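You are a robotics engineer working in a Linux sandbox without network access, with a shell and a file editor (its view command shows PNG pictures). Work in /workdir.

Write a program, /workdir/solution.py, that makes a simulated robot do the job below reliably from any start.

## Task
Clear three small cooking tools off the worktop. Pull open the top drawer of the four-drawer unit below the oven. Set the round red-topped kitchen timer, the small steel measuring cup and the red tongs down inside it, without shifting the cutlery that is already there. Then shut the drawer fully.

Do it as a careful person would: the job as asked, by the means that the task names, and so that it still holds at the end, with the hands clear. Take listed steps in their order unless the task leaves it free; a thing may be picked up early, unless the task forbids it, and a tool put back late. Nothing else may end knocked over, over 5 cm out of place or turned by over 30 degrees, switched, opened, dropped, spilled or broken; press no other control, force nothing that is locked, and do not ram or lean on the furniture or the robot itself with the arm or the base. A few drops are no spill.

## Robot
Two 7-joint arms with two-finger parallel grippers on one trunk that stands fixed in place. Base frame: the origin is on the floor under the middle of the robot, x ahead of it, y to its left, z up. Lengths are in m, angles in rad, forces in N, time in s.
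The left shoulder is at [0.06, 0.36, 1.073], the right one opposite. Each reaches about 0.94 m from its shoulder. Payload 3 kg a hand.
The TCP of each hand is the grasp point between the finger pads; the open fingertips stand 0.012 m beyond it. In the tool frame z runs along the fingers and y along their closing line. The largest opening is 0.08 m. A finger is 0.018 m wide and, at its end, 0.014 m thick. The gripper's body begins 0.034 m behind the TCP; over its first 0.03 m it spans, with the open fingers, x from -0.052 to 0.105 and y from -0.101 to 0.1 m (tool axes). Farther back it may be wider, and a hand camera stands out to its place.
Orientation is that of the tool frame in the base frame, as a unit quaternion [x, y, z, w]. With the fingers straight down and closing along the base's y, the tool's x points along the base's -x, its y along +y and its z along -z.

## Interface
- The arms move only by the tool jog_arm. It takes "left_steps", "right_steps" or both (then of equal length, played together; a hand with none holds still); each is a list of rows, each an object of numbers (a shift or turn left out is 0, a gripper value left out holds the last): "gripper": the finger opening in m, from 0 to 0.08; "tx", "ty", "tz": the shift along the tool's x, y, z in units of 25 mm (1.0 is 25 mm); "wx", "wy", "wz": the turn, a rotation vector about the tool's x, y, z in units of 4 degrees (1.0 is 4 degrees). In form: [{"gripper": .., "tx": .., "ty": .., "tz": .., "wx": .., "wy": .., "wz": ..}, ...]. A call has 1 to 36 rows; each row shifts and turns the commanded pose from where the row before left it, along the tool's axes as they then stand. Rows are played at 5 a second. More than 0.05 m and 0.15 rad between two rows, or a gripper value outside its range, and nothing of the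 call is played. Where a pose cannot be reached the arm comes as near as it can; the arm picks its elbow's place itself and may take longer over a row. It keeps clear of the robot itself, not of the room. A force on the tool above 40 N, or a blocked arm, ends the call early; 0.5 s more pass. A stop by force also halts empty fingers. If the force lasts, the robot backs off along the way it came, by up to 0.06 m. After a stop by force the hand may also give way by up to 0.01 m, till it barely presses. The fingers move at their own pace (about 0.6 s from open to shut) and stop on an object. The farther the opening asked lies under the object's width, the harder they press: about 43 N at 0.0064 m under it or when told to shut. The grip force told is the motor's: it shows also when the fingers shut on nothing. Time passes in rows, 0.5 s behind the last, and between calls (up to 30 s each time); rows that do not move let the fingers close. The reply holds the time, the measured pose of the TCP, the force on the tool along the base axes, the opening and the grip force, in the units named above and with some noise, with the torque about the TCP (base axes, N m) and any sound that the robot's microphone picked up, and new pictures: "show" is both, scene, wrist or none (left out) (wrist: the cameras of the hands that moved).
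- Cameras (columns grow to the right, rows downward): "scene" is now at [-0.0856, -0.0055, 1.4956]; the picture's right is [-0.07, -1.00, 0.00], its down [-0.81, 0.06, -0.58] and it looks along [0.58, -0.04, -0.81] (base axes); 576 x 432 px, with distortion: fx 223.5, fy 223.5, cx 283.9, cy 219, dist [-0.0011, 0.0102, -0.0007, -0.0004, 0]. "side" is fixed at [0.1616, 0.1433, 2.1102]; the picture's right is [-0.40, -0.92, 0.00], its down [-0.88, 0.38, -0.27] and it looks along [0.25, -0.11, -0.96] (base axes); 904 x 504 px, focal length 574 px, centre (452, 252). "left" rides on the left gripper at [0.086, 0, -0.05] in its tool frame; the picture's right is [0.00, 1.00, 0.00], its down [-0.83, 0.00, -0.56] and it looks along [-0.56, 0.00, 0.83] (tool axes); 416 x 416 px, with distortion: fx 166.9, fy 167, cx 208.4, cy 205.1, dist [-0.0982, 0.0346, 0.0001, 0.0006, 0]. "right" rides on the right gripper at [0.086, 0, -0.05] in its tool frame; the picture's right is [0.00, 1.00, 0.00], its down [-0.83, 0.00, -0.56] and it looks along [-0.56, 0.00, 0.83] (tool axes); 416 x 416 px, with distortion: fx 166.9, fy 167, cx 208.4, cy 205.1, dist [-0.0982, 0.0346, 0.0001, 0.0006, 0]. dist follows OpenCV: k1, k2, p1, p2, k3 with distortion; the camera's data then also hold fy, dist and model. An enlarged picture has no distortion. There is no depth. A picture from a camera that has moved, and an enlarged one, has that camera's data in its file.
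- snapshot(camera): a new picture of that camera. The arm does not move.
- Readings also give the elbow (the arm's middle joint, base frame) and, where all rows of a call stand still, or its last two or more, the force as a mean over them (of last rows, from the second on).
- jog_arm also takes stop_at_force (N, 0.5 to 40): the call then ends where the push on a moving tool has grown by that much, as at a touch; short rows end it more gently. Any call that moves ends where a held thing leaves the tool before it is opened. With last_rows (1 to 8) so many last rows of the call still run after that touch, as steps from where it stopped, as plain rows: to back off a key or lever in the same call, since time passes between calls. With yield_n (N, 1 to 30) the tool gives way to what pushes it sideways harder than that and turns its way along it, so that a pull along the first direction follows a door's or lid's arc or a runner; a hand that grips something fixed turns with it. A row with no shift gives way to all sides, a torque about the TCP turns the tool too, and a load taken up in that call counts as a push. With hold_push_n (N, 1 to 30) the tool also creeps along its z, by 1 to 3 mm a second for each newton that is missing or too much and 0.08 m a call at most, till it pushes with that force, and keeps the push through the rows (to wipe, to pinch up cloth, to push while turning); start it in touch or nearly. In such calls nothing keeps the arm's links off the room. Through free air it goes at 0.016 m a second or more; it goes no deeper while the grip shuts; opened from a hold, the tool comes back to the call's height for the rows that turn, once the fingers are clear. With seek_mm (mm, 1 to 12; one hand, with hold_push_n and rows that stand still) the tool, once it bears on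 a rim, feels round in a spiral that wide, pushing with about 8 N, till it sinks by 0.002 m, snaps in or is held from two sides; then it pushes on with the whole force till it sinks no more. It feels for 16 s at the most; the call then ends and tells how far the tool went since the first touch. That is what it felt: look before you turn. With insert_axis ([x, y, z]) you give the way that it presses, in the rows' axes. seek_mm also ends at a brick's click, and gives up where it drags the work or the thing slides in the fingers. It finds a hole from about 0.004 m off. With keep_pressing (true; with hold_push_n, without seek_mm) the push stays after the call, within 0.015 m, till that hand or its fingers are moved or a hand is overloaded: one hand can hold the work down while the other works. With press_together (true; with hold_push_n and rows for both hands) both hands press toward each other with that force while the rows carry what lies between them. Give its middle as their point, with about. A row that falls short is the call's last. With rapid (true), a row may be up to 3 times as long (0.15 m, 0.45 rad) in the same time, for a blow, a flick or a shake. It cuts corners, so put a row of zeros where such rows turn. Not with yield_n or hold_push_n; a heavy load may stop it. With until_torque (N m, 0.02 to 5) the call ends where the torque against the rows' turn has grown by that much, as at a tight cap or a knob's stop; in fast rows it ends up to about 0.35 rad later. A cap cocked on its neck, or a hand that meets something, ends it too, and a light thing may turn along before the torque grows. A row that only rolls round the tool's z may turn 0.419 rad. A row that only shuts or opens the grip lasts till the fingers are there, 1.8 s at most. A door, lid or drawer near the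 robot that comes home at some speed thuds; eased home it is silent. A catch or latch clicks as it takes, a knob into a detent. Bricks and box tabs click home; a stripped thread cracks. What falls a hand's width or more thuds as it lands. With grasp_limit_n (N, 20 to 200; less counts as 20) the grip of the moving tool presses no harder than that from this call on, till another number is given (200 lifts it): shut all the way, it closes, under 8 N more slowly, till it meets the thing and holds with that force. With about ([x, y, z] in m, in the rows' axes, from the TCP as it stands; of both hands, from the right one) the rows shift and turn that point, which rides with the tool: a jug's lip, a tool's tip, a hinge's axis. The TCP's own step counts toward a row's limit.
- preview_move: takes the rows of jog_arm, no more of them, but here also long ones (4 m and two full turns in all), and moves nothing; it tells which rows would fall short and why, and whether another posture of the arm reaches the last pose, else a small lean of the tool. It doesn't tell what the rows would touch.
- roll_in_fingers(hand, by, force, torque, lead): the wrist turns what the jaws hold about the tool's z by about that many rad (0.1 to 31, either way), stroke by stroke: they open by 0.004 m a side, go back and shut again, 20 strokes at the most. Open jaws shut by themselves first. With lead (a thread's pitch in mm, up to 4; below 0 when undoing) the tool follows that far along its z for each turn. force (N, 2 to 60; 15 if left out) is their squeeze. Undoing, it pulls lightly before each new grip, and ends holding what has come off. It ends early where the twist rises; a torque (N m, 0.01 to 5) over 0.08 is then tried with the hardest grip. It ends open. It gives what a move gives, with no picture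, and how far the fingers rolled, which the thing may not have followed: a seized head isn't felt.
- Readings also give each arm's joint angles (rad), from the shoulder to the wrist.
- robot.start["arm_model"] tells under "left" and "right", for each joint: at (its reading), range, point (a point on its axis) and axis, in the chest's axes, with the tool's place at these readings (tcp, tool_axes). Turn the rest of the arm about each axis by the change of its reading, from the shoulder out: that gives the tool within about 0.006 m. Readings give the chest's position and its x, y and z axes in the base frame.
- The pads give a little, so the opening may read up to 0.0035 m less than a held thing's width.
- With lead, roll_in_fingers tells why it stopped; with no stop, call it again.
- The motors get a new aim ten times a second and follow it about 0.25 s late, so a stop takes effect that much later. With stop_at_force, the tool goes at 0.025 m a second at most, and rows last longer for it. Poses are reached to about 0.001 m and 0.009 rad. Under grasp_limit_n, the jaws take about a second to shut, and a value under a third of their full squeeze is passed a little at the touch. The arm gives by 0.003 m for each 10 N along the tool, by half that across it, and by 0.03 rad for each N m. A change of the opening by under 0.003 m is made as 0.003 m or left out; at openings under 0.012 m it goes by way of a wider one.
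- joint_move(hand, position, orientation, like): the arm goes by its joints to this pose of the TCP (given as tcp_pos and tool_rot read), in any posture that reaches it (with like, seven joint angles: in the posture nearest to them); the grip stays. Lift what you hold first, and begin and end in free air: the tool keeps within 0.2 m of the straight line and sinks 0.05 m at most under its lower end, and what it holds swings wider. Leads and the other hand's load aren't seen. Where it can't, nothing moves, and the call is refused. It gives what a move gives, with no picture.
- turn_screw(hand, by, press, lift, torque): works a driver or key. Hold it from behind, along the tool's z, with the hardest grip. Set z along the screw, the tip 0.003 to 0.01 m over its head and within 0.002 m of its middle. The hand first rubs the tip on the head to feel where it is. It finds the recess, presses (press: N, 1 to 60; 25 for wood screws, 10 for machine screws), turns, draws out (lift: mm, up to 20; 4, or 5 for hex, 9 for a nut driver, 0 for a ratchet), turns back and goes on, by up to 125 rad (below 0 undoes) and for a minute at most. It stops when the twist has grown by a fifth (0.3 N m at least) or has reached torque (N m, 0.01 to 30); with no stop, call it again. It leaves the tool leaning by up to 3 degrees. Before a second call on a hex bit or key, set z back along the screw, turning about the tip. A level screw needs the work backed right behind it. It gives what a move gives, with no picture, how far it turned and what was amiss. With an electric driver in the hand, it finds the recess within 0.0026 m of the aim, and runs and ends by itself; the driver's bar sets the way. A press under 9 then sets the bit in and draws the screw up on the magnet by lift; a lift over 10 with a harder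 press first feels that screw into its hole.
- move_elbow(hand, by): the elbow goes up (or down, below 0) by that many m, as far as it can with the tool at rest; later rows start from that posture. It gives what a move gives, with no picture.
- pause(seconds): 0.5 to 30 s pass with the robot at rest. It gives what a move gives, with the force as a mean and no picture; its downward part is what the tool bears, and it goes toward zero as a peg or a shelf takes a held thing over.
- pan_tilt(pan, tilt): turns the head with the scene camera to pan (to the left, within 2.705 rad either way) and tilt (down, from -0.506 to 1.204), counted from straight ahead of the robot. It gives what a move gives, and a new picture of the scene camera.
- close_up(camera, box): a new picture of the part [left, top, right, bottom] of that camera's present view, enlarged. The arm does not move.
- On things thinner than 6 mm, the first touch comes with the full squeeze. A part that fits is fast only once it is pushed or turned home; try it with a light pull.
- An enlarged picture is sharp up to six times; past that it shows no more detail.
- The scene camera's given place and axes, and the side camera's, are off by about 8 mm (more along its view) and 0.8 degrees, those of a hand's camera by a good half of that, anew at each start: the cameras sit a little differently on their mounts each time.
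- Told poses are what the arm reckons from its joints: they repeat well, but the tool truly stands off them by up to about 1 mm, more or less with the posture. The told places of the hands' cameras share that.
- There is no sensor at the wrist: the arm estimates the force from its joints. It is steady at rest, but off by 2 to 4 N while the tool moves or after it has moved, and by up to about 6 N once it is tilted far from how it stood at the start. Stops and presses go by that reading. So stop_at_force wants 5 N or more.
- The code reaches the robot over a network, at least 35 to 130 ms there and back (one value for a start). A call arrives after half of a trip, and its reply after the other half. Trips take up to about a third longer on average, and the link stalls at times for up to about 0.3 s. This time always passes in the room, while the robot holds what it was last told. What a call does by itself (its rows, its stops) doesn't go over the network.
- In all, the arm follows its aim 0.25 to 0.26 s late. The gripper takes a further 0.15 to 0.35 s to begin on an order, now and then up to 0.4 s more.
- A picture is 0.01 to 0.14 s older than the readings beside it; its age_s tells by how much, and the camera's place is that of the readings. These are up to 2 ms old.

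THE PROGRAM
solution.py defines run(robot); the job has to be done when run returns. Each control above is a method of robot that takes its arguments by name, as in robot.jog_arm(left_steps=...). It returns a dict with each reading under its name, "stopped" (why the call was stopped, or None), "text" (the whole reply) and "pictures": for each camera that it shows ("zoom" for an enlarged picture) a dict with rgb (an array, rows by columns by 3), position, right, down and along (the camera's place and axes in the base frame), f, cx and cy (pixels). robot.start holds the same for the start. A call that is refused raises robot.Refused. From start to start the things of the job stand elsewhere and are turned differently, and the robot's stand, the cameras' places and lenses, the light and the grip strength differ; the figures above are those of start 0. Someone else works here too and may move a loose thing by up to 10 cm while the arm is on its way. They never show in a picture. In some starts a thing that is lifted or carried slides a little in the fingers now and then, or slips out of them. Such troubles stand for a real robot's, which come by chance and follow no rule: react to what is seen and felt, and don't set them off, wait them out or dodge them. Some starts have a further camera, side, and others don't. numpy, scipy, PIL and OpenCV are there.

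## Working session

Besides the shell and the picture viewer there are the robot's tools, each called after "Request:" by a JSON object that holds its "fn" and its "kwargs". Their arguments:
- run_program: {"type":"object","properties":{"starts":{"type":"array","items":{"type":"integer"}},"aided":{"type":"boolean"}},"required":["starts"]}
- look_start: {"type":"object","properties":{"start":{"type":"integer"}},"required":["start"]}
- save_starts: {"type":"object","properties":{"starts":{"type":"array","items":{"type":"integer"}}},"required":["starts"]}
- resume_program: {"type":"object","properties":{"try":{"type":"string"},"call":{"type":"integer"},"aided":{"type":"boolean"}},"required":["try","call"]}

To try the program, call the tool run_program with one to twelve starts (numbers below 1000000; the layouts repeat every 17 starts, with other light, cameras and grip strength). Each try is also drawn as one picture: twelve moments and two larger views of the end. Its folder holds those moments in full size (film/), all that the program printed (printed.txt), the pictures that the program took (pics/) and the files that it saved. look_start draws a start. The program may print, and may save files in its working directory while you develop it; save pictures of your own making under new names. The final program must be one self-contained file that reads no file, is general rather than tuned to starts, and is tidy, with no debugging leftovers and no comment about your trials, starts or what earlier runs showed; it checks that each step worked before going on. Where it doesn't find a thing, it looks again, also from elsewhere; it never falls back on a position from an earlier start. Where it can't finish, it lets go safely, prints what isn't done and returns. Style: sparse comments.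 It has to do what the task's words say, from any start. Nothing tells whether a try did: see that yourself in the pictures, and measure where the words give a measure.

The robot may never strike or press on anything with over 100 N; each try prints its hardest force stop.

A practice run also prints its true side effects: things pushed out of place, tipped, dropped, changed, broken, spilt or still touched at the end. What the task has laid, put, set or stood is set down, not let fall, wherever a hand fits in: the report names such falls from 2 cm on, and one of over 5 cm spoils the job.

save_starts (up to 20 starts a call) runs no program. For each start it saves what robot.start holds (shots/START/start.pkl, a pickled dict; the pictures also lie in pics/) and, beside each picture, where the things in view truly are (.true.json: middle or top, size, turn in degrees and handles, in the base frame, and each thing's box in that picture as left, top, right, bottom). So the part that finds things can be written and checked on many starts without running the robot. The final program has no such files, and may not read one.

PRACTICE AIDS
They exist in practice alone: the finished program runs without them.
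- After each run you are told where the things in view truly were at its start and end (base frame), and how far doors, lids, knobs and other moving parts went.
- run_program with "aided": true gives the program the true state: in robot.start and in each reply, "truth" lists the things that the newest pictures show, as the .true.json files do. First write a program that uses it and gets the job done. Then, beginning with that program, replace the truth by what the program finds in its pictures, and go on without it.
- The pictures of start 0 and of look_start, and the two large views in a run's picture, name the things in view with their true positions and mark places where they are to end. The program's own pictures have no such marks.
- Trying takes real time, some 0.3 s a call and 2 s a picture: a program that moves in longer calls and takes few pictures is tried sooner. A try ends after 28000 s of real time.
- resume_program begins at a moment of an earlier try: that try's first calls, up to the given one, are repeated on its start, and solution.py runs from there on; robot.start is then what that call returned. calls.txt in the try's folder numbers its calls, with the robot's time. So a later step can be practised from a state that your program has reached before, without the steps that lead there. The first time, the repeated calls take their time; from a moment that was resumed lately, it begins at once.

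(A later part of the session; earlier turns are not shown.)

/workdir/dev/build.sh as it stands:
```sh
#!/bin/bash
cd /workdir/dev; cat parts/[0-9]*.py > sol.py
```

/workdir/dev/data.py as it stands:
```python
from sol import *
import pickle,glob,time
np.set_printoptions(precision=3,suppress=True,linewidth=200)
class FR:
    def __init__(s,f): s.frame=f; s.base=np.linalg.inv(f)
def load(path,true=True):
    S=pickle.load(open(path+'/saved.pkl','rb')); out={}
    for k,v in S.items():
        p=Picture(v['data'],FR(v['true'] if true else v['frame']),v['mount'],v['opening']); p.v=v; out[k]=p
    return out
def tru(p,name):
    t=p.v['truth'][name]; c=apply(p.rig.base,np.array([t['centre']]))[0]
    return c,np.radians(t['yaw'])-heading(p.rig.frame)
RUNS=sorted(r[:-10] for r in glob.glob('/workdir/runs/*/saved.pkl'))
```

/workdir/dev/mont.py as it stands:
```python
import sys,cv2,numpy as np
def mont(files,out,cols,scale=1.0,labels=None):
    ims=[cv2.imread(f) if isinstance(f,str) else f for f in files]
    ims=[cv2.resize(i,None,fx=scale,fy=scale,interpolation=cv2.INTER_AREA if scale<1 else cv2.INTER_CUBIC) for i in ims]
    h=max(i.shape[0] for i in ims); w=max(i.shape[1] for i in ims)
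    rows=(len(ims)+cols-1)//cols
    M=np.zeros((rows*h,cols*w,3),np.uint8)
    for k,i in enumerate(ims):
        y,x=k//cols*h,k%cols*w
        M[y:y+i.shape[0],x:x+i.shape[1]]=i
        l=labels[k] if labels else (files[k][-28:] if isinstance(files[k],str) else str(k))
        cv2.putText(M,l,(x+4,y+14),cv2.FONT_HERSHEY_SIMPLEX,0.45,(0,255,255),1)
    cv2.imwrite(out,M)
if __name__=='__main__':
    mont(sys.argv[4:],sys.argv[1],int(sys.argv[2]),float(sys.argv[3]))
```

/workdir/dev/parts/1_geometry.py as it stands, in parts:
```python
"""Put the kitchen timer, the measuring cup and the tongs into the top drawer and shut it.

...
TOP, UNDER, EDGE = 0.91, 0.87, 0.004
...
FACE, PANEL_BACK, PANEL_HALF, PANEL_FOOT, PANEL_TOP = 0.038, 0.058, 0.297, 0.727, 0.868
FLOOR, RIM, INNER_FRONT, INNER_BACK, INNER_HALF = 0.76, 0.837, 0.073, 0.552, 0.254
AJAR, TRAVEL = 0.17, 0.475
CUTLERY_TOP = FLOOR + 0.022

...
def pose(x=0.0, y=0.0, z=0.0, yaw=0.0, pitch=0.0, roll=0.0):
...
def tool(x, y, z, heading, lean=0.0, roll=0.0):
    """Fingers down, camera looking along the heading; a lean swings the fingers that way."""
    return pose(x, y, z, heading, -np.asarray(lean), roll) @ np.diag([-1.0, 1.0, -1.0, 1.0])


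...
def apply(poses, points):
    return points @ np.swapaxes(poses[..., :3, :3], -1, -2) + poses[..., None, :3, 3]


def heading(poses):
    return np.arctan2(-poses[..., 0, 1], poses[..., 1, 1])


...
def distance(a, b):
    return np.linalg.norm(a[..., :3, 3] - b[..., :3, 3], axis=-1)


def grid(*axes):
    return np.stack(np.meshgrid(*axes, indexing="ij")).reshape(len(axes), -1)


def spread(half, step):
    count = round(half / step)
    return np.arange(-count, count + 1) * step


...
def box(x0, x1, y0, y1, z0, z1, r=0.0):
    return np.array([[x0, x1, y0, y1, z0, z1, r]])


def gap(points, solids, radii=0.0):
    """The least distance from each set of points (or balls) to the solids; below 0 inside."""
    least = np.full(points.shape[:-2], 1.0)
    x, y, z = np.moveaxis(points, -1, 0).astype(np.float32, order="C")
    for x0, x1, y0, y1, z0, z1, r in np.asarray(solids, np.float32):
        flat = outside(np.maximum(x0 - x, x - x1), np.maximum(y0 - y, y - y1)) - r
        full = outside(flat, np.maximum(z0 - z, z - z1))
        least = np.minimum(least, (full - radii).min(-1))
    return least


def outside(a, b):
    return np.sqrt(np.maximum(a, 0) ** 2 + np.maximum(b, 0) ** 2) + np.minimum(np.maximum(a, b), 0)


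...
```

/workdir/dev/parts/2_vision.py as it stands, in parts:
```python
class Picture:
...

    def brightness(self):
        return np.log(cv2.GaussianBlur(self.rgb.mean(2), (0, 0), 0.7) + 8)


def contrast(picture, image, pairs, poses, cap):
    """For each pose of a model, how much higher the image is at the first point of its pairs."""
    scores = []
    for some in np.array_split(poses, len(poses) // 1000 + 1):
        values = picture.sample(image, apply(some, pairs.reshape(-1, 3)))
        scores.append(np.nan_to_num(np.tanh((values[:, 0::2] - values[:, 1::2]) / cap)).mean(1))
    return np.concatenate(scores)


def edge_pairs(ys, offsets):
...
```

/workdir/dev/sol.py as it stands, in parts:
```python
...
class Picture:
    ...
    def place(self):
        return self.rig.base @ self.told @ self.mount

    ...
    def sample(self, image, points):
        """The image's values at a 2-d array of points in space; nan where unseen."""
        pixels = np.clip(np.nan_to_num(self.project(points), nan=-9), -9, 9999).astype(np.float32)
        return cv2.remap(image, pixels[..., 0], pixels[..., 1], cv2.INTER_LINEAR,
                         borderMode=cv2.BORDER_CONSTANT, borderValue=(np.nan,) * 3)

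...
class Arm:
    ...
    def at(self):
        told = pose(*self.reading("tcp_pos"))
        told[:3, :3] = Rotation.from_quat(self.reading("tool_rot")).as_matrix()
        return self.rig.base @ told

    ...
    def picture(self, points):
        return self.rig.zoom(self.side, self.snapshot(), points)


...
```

```bash
cd /workdir; cut -c1-170 runs/012_start7/printed.txt | head -18; f=($(ls runs/012_start7/pics/*left.png)); python3 dev/mont.py dev/m1.png 4 0.75 ${f[1]} ${f[3]} ${f[8]} ${f[10]} ${f[15]} ${f[17]} ${f[22]} ${f[24]}
```

```text
False [ 0.001 -0.    -0.001  1.   ]
before timer [0.137 0.358 0.927] -105.0 0 [0.91, 0.944] w 0.0799 0.0 z 0.9422 dial 0.0
gripped timer [0.138 0.357 0.927] -105.0 0 [0.91, 0.944] w 0.0617 30.1 z 0.9424 dial -0.0
lifted timer [0.139 0.358 0.986] -105.0 1 [0.968, 1.003] w 0.0617 30.3 z 1.0013 dial -0.0
shaken timer [0.137 0.358 0.938] -105.0 1 [0.92, 0.955] w 0.0617 30.0 z 0.9527 dial -0.0
down True timer [0.138 0.357 0.927] -104.0 0 [0.91, 0.945] w 0.0617 29.7 z 0.9424 dial -0.0
open timer [0.138 0.357 0.927] -104.0 0 [0.91, 0.944] w 0.0799 0.1 z 0.9424 dial -0.0
end timer [0.138 0.357 0.927] -104.0 0 [0.91, 0.944] w 0.0799 0.1 z 1.0405 dial -0.0
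False [-0.001  0.001  0.     1.   ]
before timer [0.138 0.357 0.927] -104.0 0 [0.91, 0.944] w 0.0799 0.1 z 0.9459 dial -0.0
gripped timer [0.139 0.356 0.927] -104.0 0 [0.91, 0.944] w 0.0617 30.2 z 0.9459 dial 0.0
lifted timer [0.139 0.357 0.987] -104.0 0 [0.97, 1.005] w 0.0617 30.0 z 1.0061 dial 0.0
shaken timer [0.139 0.358 0.939] -105.0 0 [0.922, 0.957] w 0.0617 29.8 z 0.9577 dial 0.0
down True timer [0.139 0.357 0.927] -104.0 0 [0.91, 0.944] w 0.0617 29.8 z 0.9457 dial 0.0
open timer [0.139 0.357 0.927] -104.0 0 [0.91, 0.944] w 0.0799 0.1 z 0.9457 dial 0.0
end timer [0.139 0.357 0.927] -104.0 0 [0.91, 0.944] w 0.0799 0.0 z 1.0457 dial 0.0
False [-0.    -0.001  0.001  1.   ]
before tongs [0.16  0.226 0.925] 29.0 0 [0.91, 0.94] w 0.0597 0.1 z 0.9270 dial 0.0
```

View /workdir/dev/m1.png

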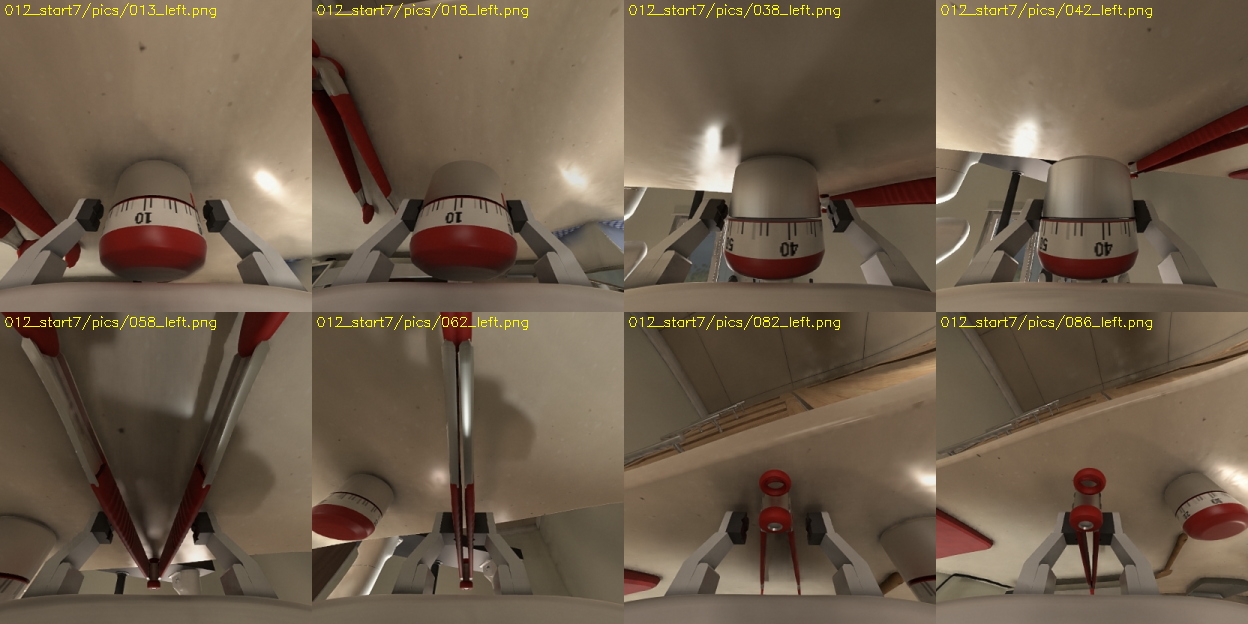

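```bash
cd /workdir/dev; cat > t12.py <<'E'
from data import *
from mont import mont
ims=[];L=[]
for r in RUNS:
    P=load(r)
    if 'drawer0' not in P: continue
    for k in ('drawer0','drawer1')[:1+(len(ims)<6)]:
        p=P[k]; d=p.v['truth']['top drawer']['now']
        y,x=np.meshgrid(-spread(0.27,0.0015),np.arange(0.56,0.06,-0.0015))
        pts=np.stack([x-d,y,0*x+0.767],-1)
        im=np.nan_to_num(p.sample(p.rgb,pts)*1.5).clip(0,255).astype(np.uint8)[...,::-1].copy()
        ims.append(im); L.append(r[-7:]+str(p.place[:3,3].round(2)))
mont(ims[:12],'m1.png',4,1.0,L)
E
python3 t12.py
```

```text
(no output)
```

View /workdir/dev/m1.png

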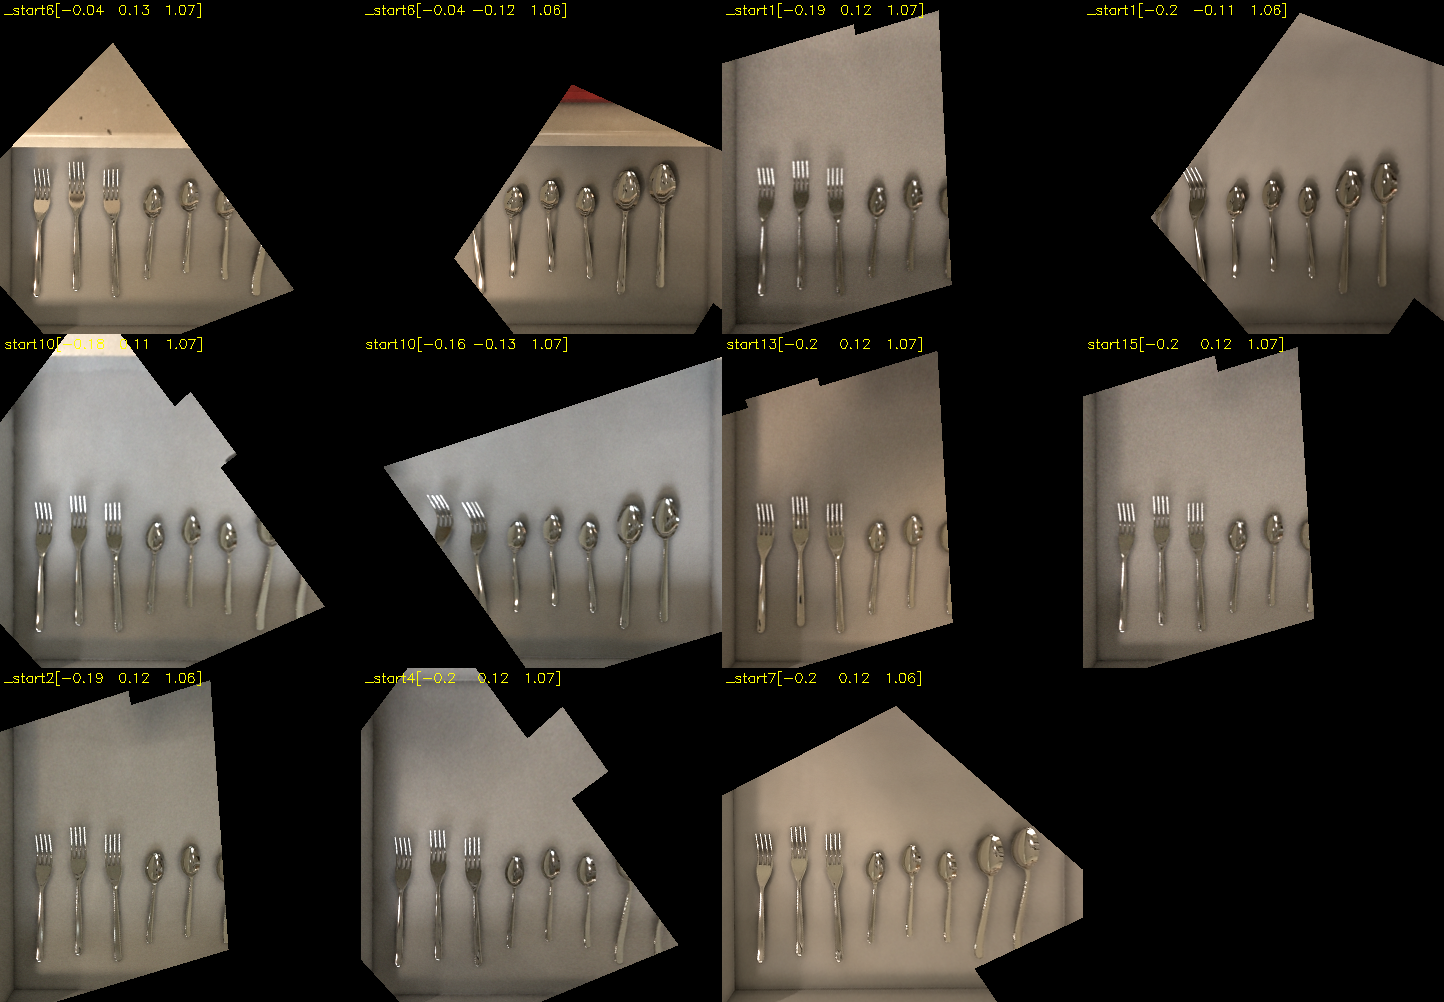

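```bash
cd /workdir/dev; python3 - <<'E'
s=open('parts/1_geometry.py').read()
a=s.index('def gap('); b=s.index('def outside')
s=s[:a]+'''def gap(points, solids, radii=0.0, wide=0.0, tall=0.0):
    """The least distance from each set of points to the solids, below 0 inside. With radii the
    points are balls; with wide and tall, upright cylinders of that radius and half height."""
    least = np.full(points.shape[:-2], 1.0)
    x, y, z = np.moveaxis(points, -1, 0).astype(np.float32, order="C")
    for x0, x1, y0, y1, z0, z1, r in np.asarray(solids, np.float32):
        flat = outside(np.maximum(x0 - x, x - x1), np.maximum(y0 - y, y - y1)) - r
        full = outside(flat - wide, np.maximum(z0 - z, z - z1) - tall)
        least = np.minimum(least, (full - radii).min(-1))
    return least


'''+s[b:]
open('parts/1_geometry.py','w').write(s)
s=open('parts/2_vision.py').read()
s=s.replace('''    def brightness(self):
        return np.log(cv2.GaussianBlur(self.rgb.mean(2), (0, 0), 0.7) + 8)
''','''    def brightness(self):
        return np.log(cv2.GaussianBlur(self.rgb.mean(2), (0, 0), 0.7) + 8)

    def flat(self, xs, ys, z):
        """The picture laid on a level plane, rows by x and columns by y; nan where unseen."""
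        points = np.stack(np.broadcast_arrays(xs[:, None], ys, z), -1)
        colours = self.sample(cv2.GaussianBlur(self.rgb, (0, 0), 0.6), points)
        if z < UNDER:
            eye = self.place[:3, 3]
            for level in (UNDER, TOP):
                colours[xs + (eye[0] - xs) * (level - z) / (eye[2] - z) > EDGE - 0.006] = np.nan
        return colours
''')
open('parts/2_vision.py','w').write(s)
E
cat > parts/4_things.py <<'E'


PIXEL = 0.0015


def redness(colours):
    red, green = colours[..., 0], colours[..., 1]
    return np.clip(((red - green) / (red + green + 20) - 0.22) / 0.2, 0, 1)


def edginess(colours):
    light = np.log(colours.mean(2) + 8)
    return np.tanh(np.hypot(*np.gradient(light)) / 0.1)


def circle(radius, count=72):
    angles = np.linspace(0, 2 * np.pi, count, endpoint=False)
    return radius * np.column_stack([np.cos(angles), np.sin(angles)])


def both_sides(x, y):
    return np.vstack([np.column_stack(np.broadcast_arrays(x, side * y)) for side in (-1, 1)])


def drawer_floor(opened):
    return np.arange(INNER_FRONT + 0.01, INNER_BACK - 0.008, PIXEL) - opened, spread(INNER_HALF - 0.01, PIXEL)


def find_contents(picture, opened):
    """Where the drawer's smooth floor is covered by something, and where it shows at all."""
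    xs, ys = drawer_floor(opened)
    light = np.log(picture.flat(xs, ys, FLOOR + 0.008).mean(2) + 8)
    detail = np.abs(cv2.GaussianBlur(light, (5, 5), 0.8) - cv2.GaussianBlur(light, (11, 11), 2.0))
    eye = picture.place[:3, 3]
    share = (PANEL_TOP - FLOOR) / (eye[2] - FLOOR)
    seen = np.isfinite(detail) & (xs + (eye[0] - xs) * share > PANEL_BACK - opened + 0.008)[:, None]
    seen &= np.abs(ys + (eye[1] - ys) * share) < INNER_HALF
    if not seen.any():
        return seen, seen
    covered = seen & (detail > max(0.016, 6 * np.median(detail[seen])))
    return covered, seen


def contents_solids(covered, opened):
    """Boxes round the covered parts of the drawer's floor, in short slices."""
    xs, ys = drawer_floor(opened)
    joined = cv2.morphologyEx(covered.astype(np.uint8), cv2.MORPH_CLOSE, np.ones((15, 7)))
    _, labels, stats, _ = cv2.connectedComponentsWithStats(joined)
    boxes = [np.zeros((0, 7))]
    for label in np.flatnonzero(stats[:, cv2.CC_STAT_AREA] > 40):
        rows, columns = np.nonzero(labels == label)
        slices = (rows - rows[0]) * (np.ptp(rows) // 40 + 1) // (np.ptp(rows) + 1)
        for part in np.unique(slices) if label else []:
            x, y = xs[rows[slices == part]], ys[columns[slices == part]]
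            boxes.append(box(x.min(), x.max(), y.min(), y.max(), FLOOR, CUTLERY_TOP))
    return np.vstack(boxes)
E
cat > t13.py <<'E'
from data import *
from mont import mont
ims=[];L=[]
for r in RUNS:
    P=load(r)
    if 'drawer0' not in P: continue
    cov=0;seen=0;img=None
    for k in ('drawer0','drawer1'):
        p=P[k]; d=p.v['truth']['top drawer']['now']
        c,s=find_contents(p,d); cov=cov|c; seen=seen|s
        xs,ys=drawer_floor(d); f=p.flat(xs,ys,0.768); img=f if img is None else np.where(np.isnan(img),f,img)
    im=np.nan_to_num(img*1.4).clip(0,255).astype(np.uint8)[...,::-1].copy(); im[seen==0]//=3; im[cov>0,2]=255
    B=contents_solids(cov>0,d)
    for b in B: cv2.rectangle(im,(int((b[2]-ys[0])/PIXEL),int((b[0]-xs[0])/PIXEL)),(int((b[3]-ys[0])/PIXEL),int((b[1]-xs[0])/PIXEL)),(0,255,0),1)
    ims.append(im[::-1,::-1].copy()); L.append(r[-7:]+' %d %.3f %.3f'%(len(B),B[:,0].min()+d,B[:,1].max()+d))
mont(ims[:12],'m1.png',4,1.1,L)
E
./build.sh; python3 t13.py
```

```text
(no output)
```

View /workdir/dev/m1.png

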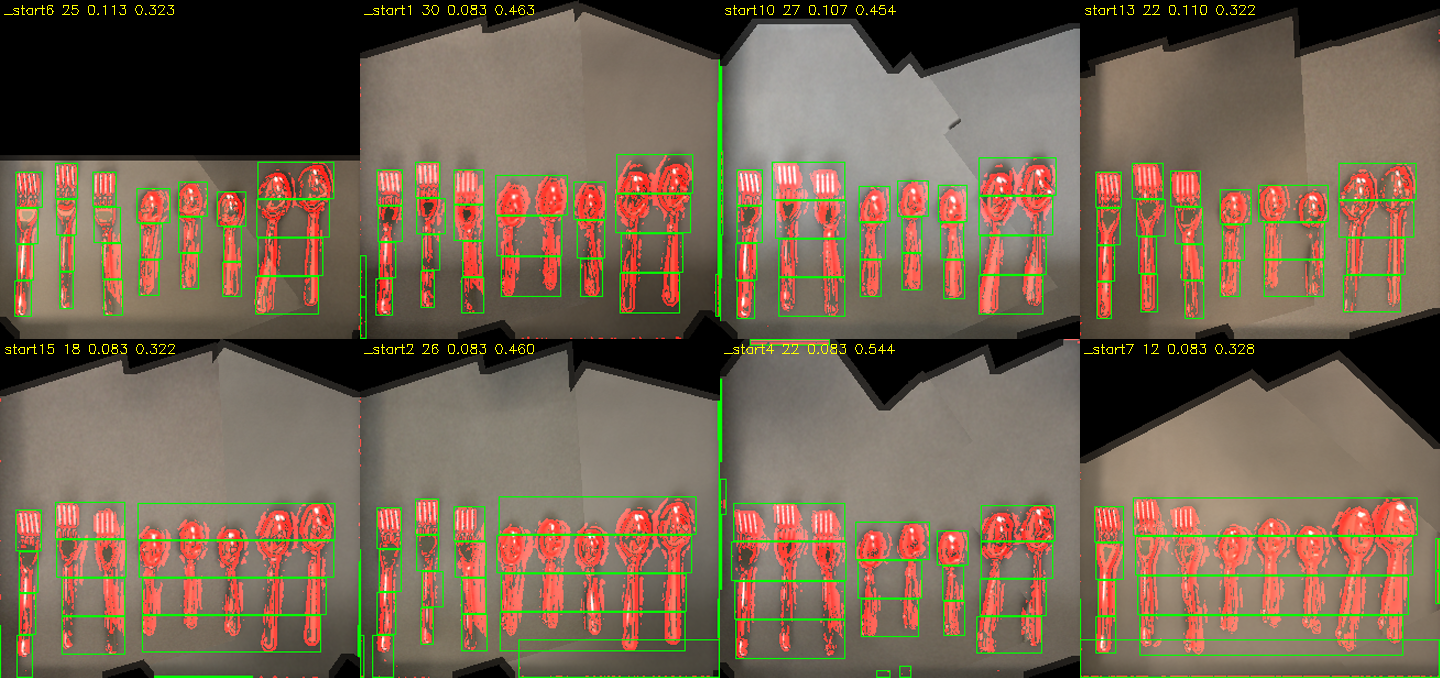

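```bash
cd /workdir/dev; cat > parts/4_things.py <<'E'


def redness(colours):
    red, green = colours[..., 0], colours[..., 1]
    return np.clip(((red - green) / (red + green + 20) - 0.22) / 0.2, 0, 1)


def edginess(colours):
    light = np.log(colours.mean(2) + 8)
    return np.tanh(np.hypot(*np.gradient(light)) / 0.1)


def circle(radius):
    angles = np.linspace(0, 2 * np.pi, 90, endpoint=False)
    return radius * np.column_stack([np.cos(angles), np.sin(angles)])


def both_sides(x, y):
    return np.vstack([np.column_stack(np.broadcast_arrays(x, side * y)) for side in (-1, 1)])


@dataclass(eq=False)
class Thing:
    """A thing to put away. Its own frame lies on what it stands on."""
    name: str
    discs: np.ndarray    # its shape: rows of x, y, radius, bottom, top
    feature: object      # what marks it in a picture laid on the plane ...
    plane: float         # ... at this height:
    marked: np.ndarray   # high at these points
    plain: np.ndarray    # and low at these
    sure: float          # by at least this much
    grips: np.ndarray    # tool poses
    holds: np.ndarray    # for each: the opening to go on with, the width held, a cost
    place: np.ndarray = None

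    def solids(self, place):
        x, y, z = apply(place, self.discs[:, :3] * [1, 1, 0]).T
        return np.column_stack([x, x, y, y, z + self.discs[:, 3], z + self.discs[:, 4], self.discs[:, 2]])

    def gap(self, places, solids):
        x, y, radius, bottom, top = self.discs.T
        centres = apply(places, np.column_stack([x, y, (bottom + top) / 2]))
        return gap(centres, solids, wide=radius, tall=(top - bottom) / 2)

    def middle(self, places):
        return apply(places, np.array([[self.discs[[0, -1], 0].mean(), 0.0, 0.0]]))[..., 0, :]

    def match(self, image, turn):
        """How well the thing's marks fit at each pixel of a flat feature image."""
        marks = [(points - self.middle(np.eye(4))[:2]) @ pose(yaw=turn)[:2, :2].T for points in (self.marked, self.plain)]
        half = int(np.abs(np.vstack(marks)).max() / PIXEL) + 2
        kernel = np.zeros((2 * half + 1,) * 2, np.float32)
        for points, sign in zip(marks, (1, -1)):
            np.add.at(kernel, tuple(np.round(points / PIXEL).astype(int).T + half), sign / len(points))
        return cv2.filter2D(image, -1, kernel, borderType=cv2.BORDER_CONSTANT)

    def find(self, picture, level, xs, ys):
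        """The thing's likeliest pose on that level within the ranges, and how well it fits."""
        xs, ys = np.arange(*xs, PIXEL), np.arange(*ys, PIXEL)
        image = np.nan_to_num(self.feature(picture.flat(xs, ys, level + self.plane))).astype(np.float32)
        turn = 0.0
        for turns in (np.radians(np.arange(0, 360, 2.5)), np.radians(spread(2, 0.5))) if len(self.discs) > 1 else []:
            turn += max(turns, key=lambda more: self.match(image, turn + more).max())
        scores = self.match(image, turn)
        row, column = np.unravel_index(scores.argmax(), scores.shape)
        return pose(xs[row], ys[column], level, turn) @ pose(*-self.middle(np.eye(4))), scores.max()


def leans(*degrees):
    return np.radians([0, *degrees, *-np.array(degrees)])


def timer():
    turn, lean = grid(np.radians(np.arange(0, 360, 15)), leans(15, 30, 42, 54))
    return Thing("the timer", np.array([[0, 0, 0.031, 0, 0.058]]), redness, 0.053,
                 np.vstack([circle(r) for r in (0.012, 0.02, 0.024, 0.026)]),
                 np.vstack([circle(r) for r in (0.031, 0.033, 0.036)]), 0.62,
                 tool(0, 0, 0.032 + 0.011 * np.minimum(np.abs(lean), 0.9), turn, lean),
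                 np.column_stack(np.broadcast_arrays(0.08, 0.062, 0.2 * lean ** 2)))


def cup():
    along, turn, lean = grid([0.072, 0.092, 0.11], [0, np.pi], leans(15, 30, 45))
    by_handle = tool(along, 0, 0.05, turn, lean), np.broadcast_arrays(0.046, 0.019, 0.2 * lean ** 2 + along - 0.07)
    angle, turn, lean = grid(np.radians(np.arange(45, 316, 22.5)), [-np.pi / 2, np.pi / 2], leans(20, 35))
    by_rim = pose(yaw=angle) @ tool(0.037, 0, 0.043, turn, lean), np.broadcast_arrays(0.026, 0.004, 0.2 * lean ** 2 + 0.2)
    handle = np.linspace(0.047, 0.115, 40)
    return Thing("the measuring cup", np.array([[0, 0, 0.039, 0, 0.052]] + [[x, 0, 0.011, 0.048, 0.052] for x in np.linspace(0.05, 0.116, 6)]),
                 edginess, 0.051,
                 np.vstack([circle(0.038), circle(0.039), both_sides(handle, 0.0095)]),
                 np.vstack([circle(0.045), circle(0.048), both_sides(handle, 0.016)]), 0.4,
                 np.vstack([by_handle[0], by_rim[0]]), np.hstack([by_handle[1], by_rim[1]]).T)


def tongs():
    def half_width(along):
        return 0.0053 + 0.107 * along

    along, turn, lean = grid([0.04, 0.065, 0.09, 0.12, 0.15], [0, np.pi], leans(15, 30, 45))
    by_both = tool(along, 0, 0.018, turn, lean), np.broadcast_arrays(
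        2 * half_width(along) + 0.022, 0.013, 0.2 * lean ** 2 + 15 * (along - 0.11) ** 2)
    along, side, turn, lean = grid([0.125, 0.16], [-1, 1], [0, np.pi], leans(15, 30, 45))
    by_one = tool(along, side * half_width(along), 0.018, turn + side * 0.107, lean), np.broadcast_arrays(
        0.019, 0.004, 0.2 * lean ** 2 + 0.15)
    red, steel = np.r_[0.028:0.166:0.002, 0.22:0.262:0.002], np.r_[0.176:0.208:0.002]
    discs = [[x, 0, max(half_width(x) + 0.004, 0.012), 0, 0.03] for x in np.r_[0:0.24:0.02]]
    discs += [[x, side * half_width(x), 0.008, 0, 0.03] for x in (0.235, 0.248, 0.261) for side in (-1, 1)]
    return Thing("the tongs", np.array(discs), redness, 0.018,
                 np.vstack([both_sides(red, half_width(red)), circle(0.006)[::5]]),
                 np.vstack([both_sides(red, half_width(red) + 0.011), both_sides(steel, half_width(steel)),
                            both_sides(red[40:], half_width(red[40:]) - 0.011)]), 0.55,
                 np.vstack([by_both[0], by_one[0]]), np.hstack([by_both[1], by_one[1]]).T)


class Contents:
    """What covers the open drawer's smooth floor, put together from pictures."""

    def __init__(self, opened):
        self.xs = np.arange(INNER_FRONT + 0.016, INNER_BACK - 0.016, PIXEL) - opened
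        self.ys = spread(INNER_HALF - 0.018, PIXEL)
        self.front = PANEL_BACK - opened
        self.covered = np.ones((len(self.xs), len(self.ys)), bool)
        self.slant = np.full(self.covered.shape, np.inf)

    def add(self, picture):
        light = np.log(picture.flat(self.xs, self.ys, FLOOR + 0.008).mean(2) + 8)
        detail = np.abs(cv2.GaussianBlur(light, (5, 5), 0.7) - cv2.GaussianBlur(light, (9, 9), 1.6))
        x, y, z = picture.place[:3, 3]
        in_front = self.xs + (x - self.xs) * (PANEL_TOP - FLOOR) / (z - FLOOR) < self.front + 0.008
        slant = np.hypot(0.5 * (self.xs[:, None] - x), self.ys - y)
        better = np.isfinite(detail) & ~in_front[:, None] & (slant < self.slant)
        if better.any():
            self.covered[better] = detail[better] > max(0.016, 7 * np.median(detail[better]))
            self.slant[better] = slant[better]

    def unseen(self):
        """Points of the floor within a hand's reach that no picture has shown."""
        points = grid(self.xs, self.ys, [FLOOR]).T[np.isinf(self.slant).ravel()]
        return points[points[:, 0] < 0.06]

    def solids(self):
        """Boxes over the covered or unseen floor, in narrow strips."""
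        joined = cv2.morphologyEx(self.covered.astype(np.uint8), cv2.MORPH_CLOSE, np.ones((11, 5)))
        _, labels, stats, _ = cv2.connectedComponentsWithStats(joined)
        joined[stats[labels, cv2.CC_STAT_AREA] < 50] = 0
        boxes = [np.zeros((0, 7))]
        for first in range(0, len(self.ys), 10):
            rows, columns = np.nonzero(joined[:, first:first + 10])
            runs = np.flatnonzero(np.diff(rows) > 30) + 1
            for x, y in zip(np.split(self.xs[rows], runs), np.split(self.ys[first + columns], runs)):
                if len(x):
                    boxes.append(box(x.min(), x.max(), y.min(), y.max(), FLOOR, CUTLERY_TOP))
        return np.vstack(boxes)
E
sed -i 's/^CUTLERY_TOP = FLOOR + 0.022/CUTLERY_TOP = FLOOR + 0.022\nPIXEL = 0.0015  # of pictures laid flat/' parts/1_geometry.py
cat > t13.py <<'E'
from data import *
from mont import mont
ims=[];L=[]
for r in RUNS:
    P=load(r)
    if 'drawer0' not in P: continue
    img=None; d=P['drawer0'].v['truth']['top drawer']['now']; C=Contents(d); xs,ys=C.xs,C.ys
    for k in ('drawer0','drawer1'):
        p=P[k]; C.add(p); f=p.flat(xs,ys,0.768); img=f if img is None else np.where(np.isnan(img),f,img)
    im=np.nan_to_num(img*1.4).clip(0,255).astype(np.uint8)[...,::-1].copy(); im[C.covered,2]=255
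    B=C.solids()
    for b in B: cv2.rectangle(im,(int((b[2]-ys[0])/PIXEL),int((b[0]-xs[0])/PIXEL)),(int((b[3]-ys[0])/PIXEL),int((b[1]-xs[0])/PIXEL)),(0,255,0),1)
    ims.append(im[::-1,::-1].copy()); L.append(r[-7:]+' %d'%(len(B)))
mont(ims[:12],'m1.png',4,1.1,L)
E
cat > t14.py <<'E'
from data import *
OFF={'kitchen timer':pose(),'measuring cup':pose(-0.0435),'tongs':pose(-0.136,-0.015)}
for r in RUNS:
    P=load(r)
    for n,th in (('kitchen timer',timer()),('measuring cup',cup()),('tongs',tongs())):
        out=r[-7:]+' '+n[-5:]
        for k in ('survey0','survey1',n):
            p=P[k]; c,yaw=tru(p,n); T=pose(c[0],c[1],TOP,yaw)@OFF[n]; t=time.time()
            e=p.place[:3,3]; F,s=th.find(p,TOP,(-0.08,0.45),(e[1]-0.35,e[1]+0.35))
            E=np.linalg.inv(T)@F
            if distance(T,F)<0.02: out+=' | OK %.2f %5.1f %5.1f %5.1f'%(s,E[0,3]*1e3,E[1,3]*1e3,np.degrees(heading(E))*(n!='kitchen timer'))
            else: out+=' | -- %.2f  at %.2f %.2f   '%(s,*F[:2,3])
        print(out,'%.1fs'%(time.time()-t))
E
./build.sh; python3 t13.py; python3 t14.py | sort -k2,2 -s
```

```text
_start6 g cup | -- 0.28  at -0.06 0.31    | OK 0.71   2.1  -0.1  -0.5 | OK 0.68  -2.1   1.2  -1.0 1.2s
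_start0 g cup | OK 0.45   0.8   4.1 149.5 | OK 0.65  -0.7   2.0  -0.5 | OK 0.68   2.2   0.5   0.5 2.1s
_start1 g cup | -- 0.25  at -0.03 0.39    | OK 0.69   2.1  -1.6  -0.5 | OK 0.72   1.8  -0.0   0.0 1.3s
start10 g cup | OK 0.69  -1.3  -0.1   0.5 | OK 0.70   0.2   1.2   1.0 | OK 0.70   2.0  -0.5  -0.0 1.3s
start13 g cup | -- 0.26  at 0.20 0.41    | OK 0.63   0.1   2.5  -0.5 | OK 0.68  -0.4   1.5   0.5 1.8s
start15 g cup | -- 0.25  at -0.07 0.39    | OK 0.73  -2.2  -0.2   1.5 | OK 0.68  -1.2   0.0  -0.0 1.7s
_start2 g cup | OK 0.62  -0.9   0.4  -1.0 | -- 0.30  at -0.04 0.64    | OK 0.60   2.5  -0.5  -0.5 1.4s
_start4 g cup | -- 0.26  at 0.05 0.50    | OK 0.65   1.8   3.0   1.0 | OK 0.58   3.2  -1.3   1.0 1.3s
_start7 g cup | -- 0.28  at -0.07 0.36    | OK 0.58   1.2  -1.9   0.0 | OK 0.52   2.7  -2.7   0.5 1.4s
_start6 timer | OK 0.90   0.0  -2.1   0.0 | -- 0.26  at 0.17 0.35    | OK 0.93  -0.7  -0.6   0.0 0.0s
_start0 timer | OK 0.94  -0.9   0.8  -0.0 | -- 0.07  at 0.42 0.63    | OK 0.95  -0.1   2.6  -0.0 0.0s
_start1 timer | OK 0.78  -4.3  -3.3  -0.0 | OK 0.95   0.1  -1.5  -0.0 | OK 0.90  -3.0  -1.0  -0.0 0.0s
start10 timer | OK 0.98  -3.0   2.9  -0.0 | OK 0.58   1.6   0.7  -0.0 | OK 0.93   0.9  -0.7  -0.0 0.0s
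start13 timer | OK 0.94  -1.6  -0.1   0.0 | OK 0.98  -2.2  -2.3   0.0 | OK 0.95  -1.2   1.2   0.0 0.0s
start15 timer | OK 0.91  -3.8  -1.5  -0.0 | OK 0.95   1.6  -0.7  -0.0 | OK 0.93  -0.6  -0.7  -0.0 0.0s
_start2 timer | OK 0.92   0.7  -0.6  -0.0 | OK 0.95   2.0   0.5  -0.0 | OK 0.90   0.7  -0.6  -0.0 0.0s
_start4 timer | OK 0.75  -2.0  -1.6  -0.0 | OK 0.94  -0.4   2.4  -0.0 | OK 0.90   1.3   1.5  -0.0 0.0s
_start7 timer | OK 0.95   4.6   2.7   0.0 | OK 0.68  -3.3  -2.0   0.0 | OK 0.95   2.2   1.5   0.0 0.0s
_start6 tongs | OK 0.88   4.0   0.6  -1.0 | OK 0.72   4.0  -3.2  -0.0 | OK 0.95  -1.1  -0.2  -0.0 1.6s
_start0 tongs | OK 0.94  -2.7  -1.6  -0.0 | -- 0.02  at 0.46 0.71    | OK 0.92  -1.3  -2.4   0.5 2.2s
_start1 tongs | OK 0.83   0.3   4.4  -1.0 | -- 0.25  at 0.26 0.32    | OK 0.92   2.0   3.6  -0.5 1.5s
start10 tongs | OK 0.78  -0.5  -0.4   0.0 | -- 0.28  at 0.24 0.26    | OK 0.75   2.8   1.6   0.0 1.5s
start13 tongs | OK 0.92   5.6   1.2  -0.0 | -- 0.20  at 0.23 0.34    | OK 0.94   5.6  -0.3   0.5 2.1s
start15 tongs | OK 0.91   4.8  -3.3   0.5 | OK 0.88   3.1  -3.2   1.0 | OK 0.92   5.5  -1.7   0.5 1.5s
_start2 tongs | OK 0.93   0.2  -0.2  -0.5 | -- 0.20  at 0.32 0.50    | OK 0.95  -1.8   0.6   0.0 1.8s
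_start4 tongs | OK 0.89  -5.2   2.4   0.0 | OK 0.56   1.1   6.3  -1.0 | OK 0.96   0.4   3.0   0.0 1.5s
_start7 tongs | OK 0.97  -3.4  -2.2   0.0 | -- 0.30  at 0.19 0.28    | OK 0.97  -1.7  -2.7   0.0 2.2s
```

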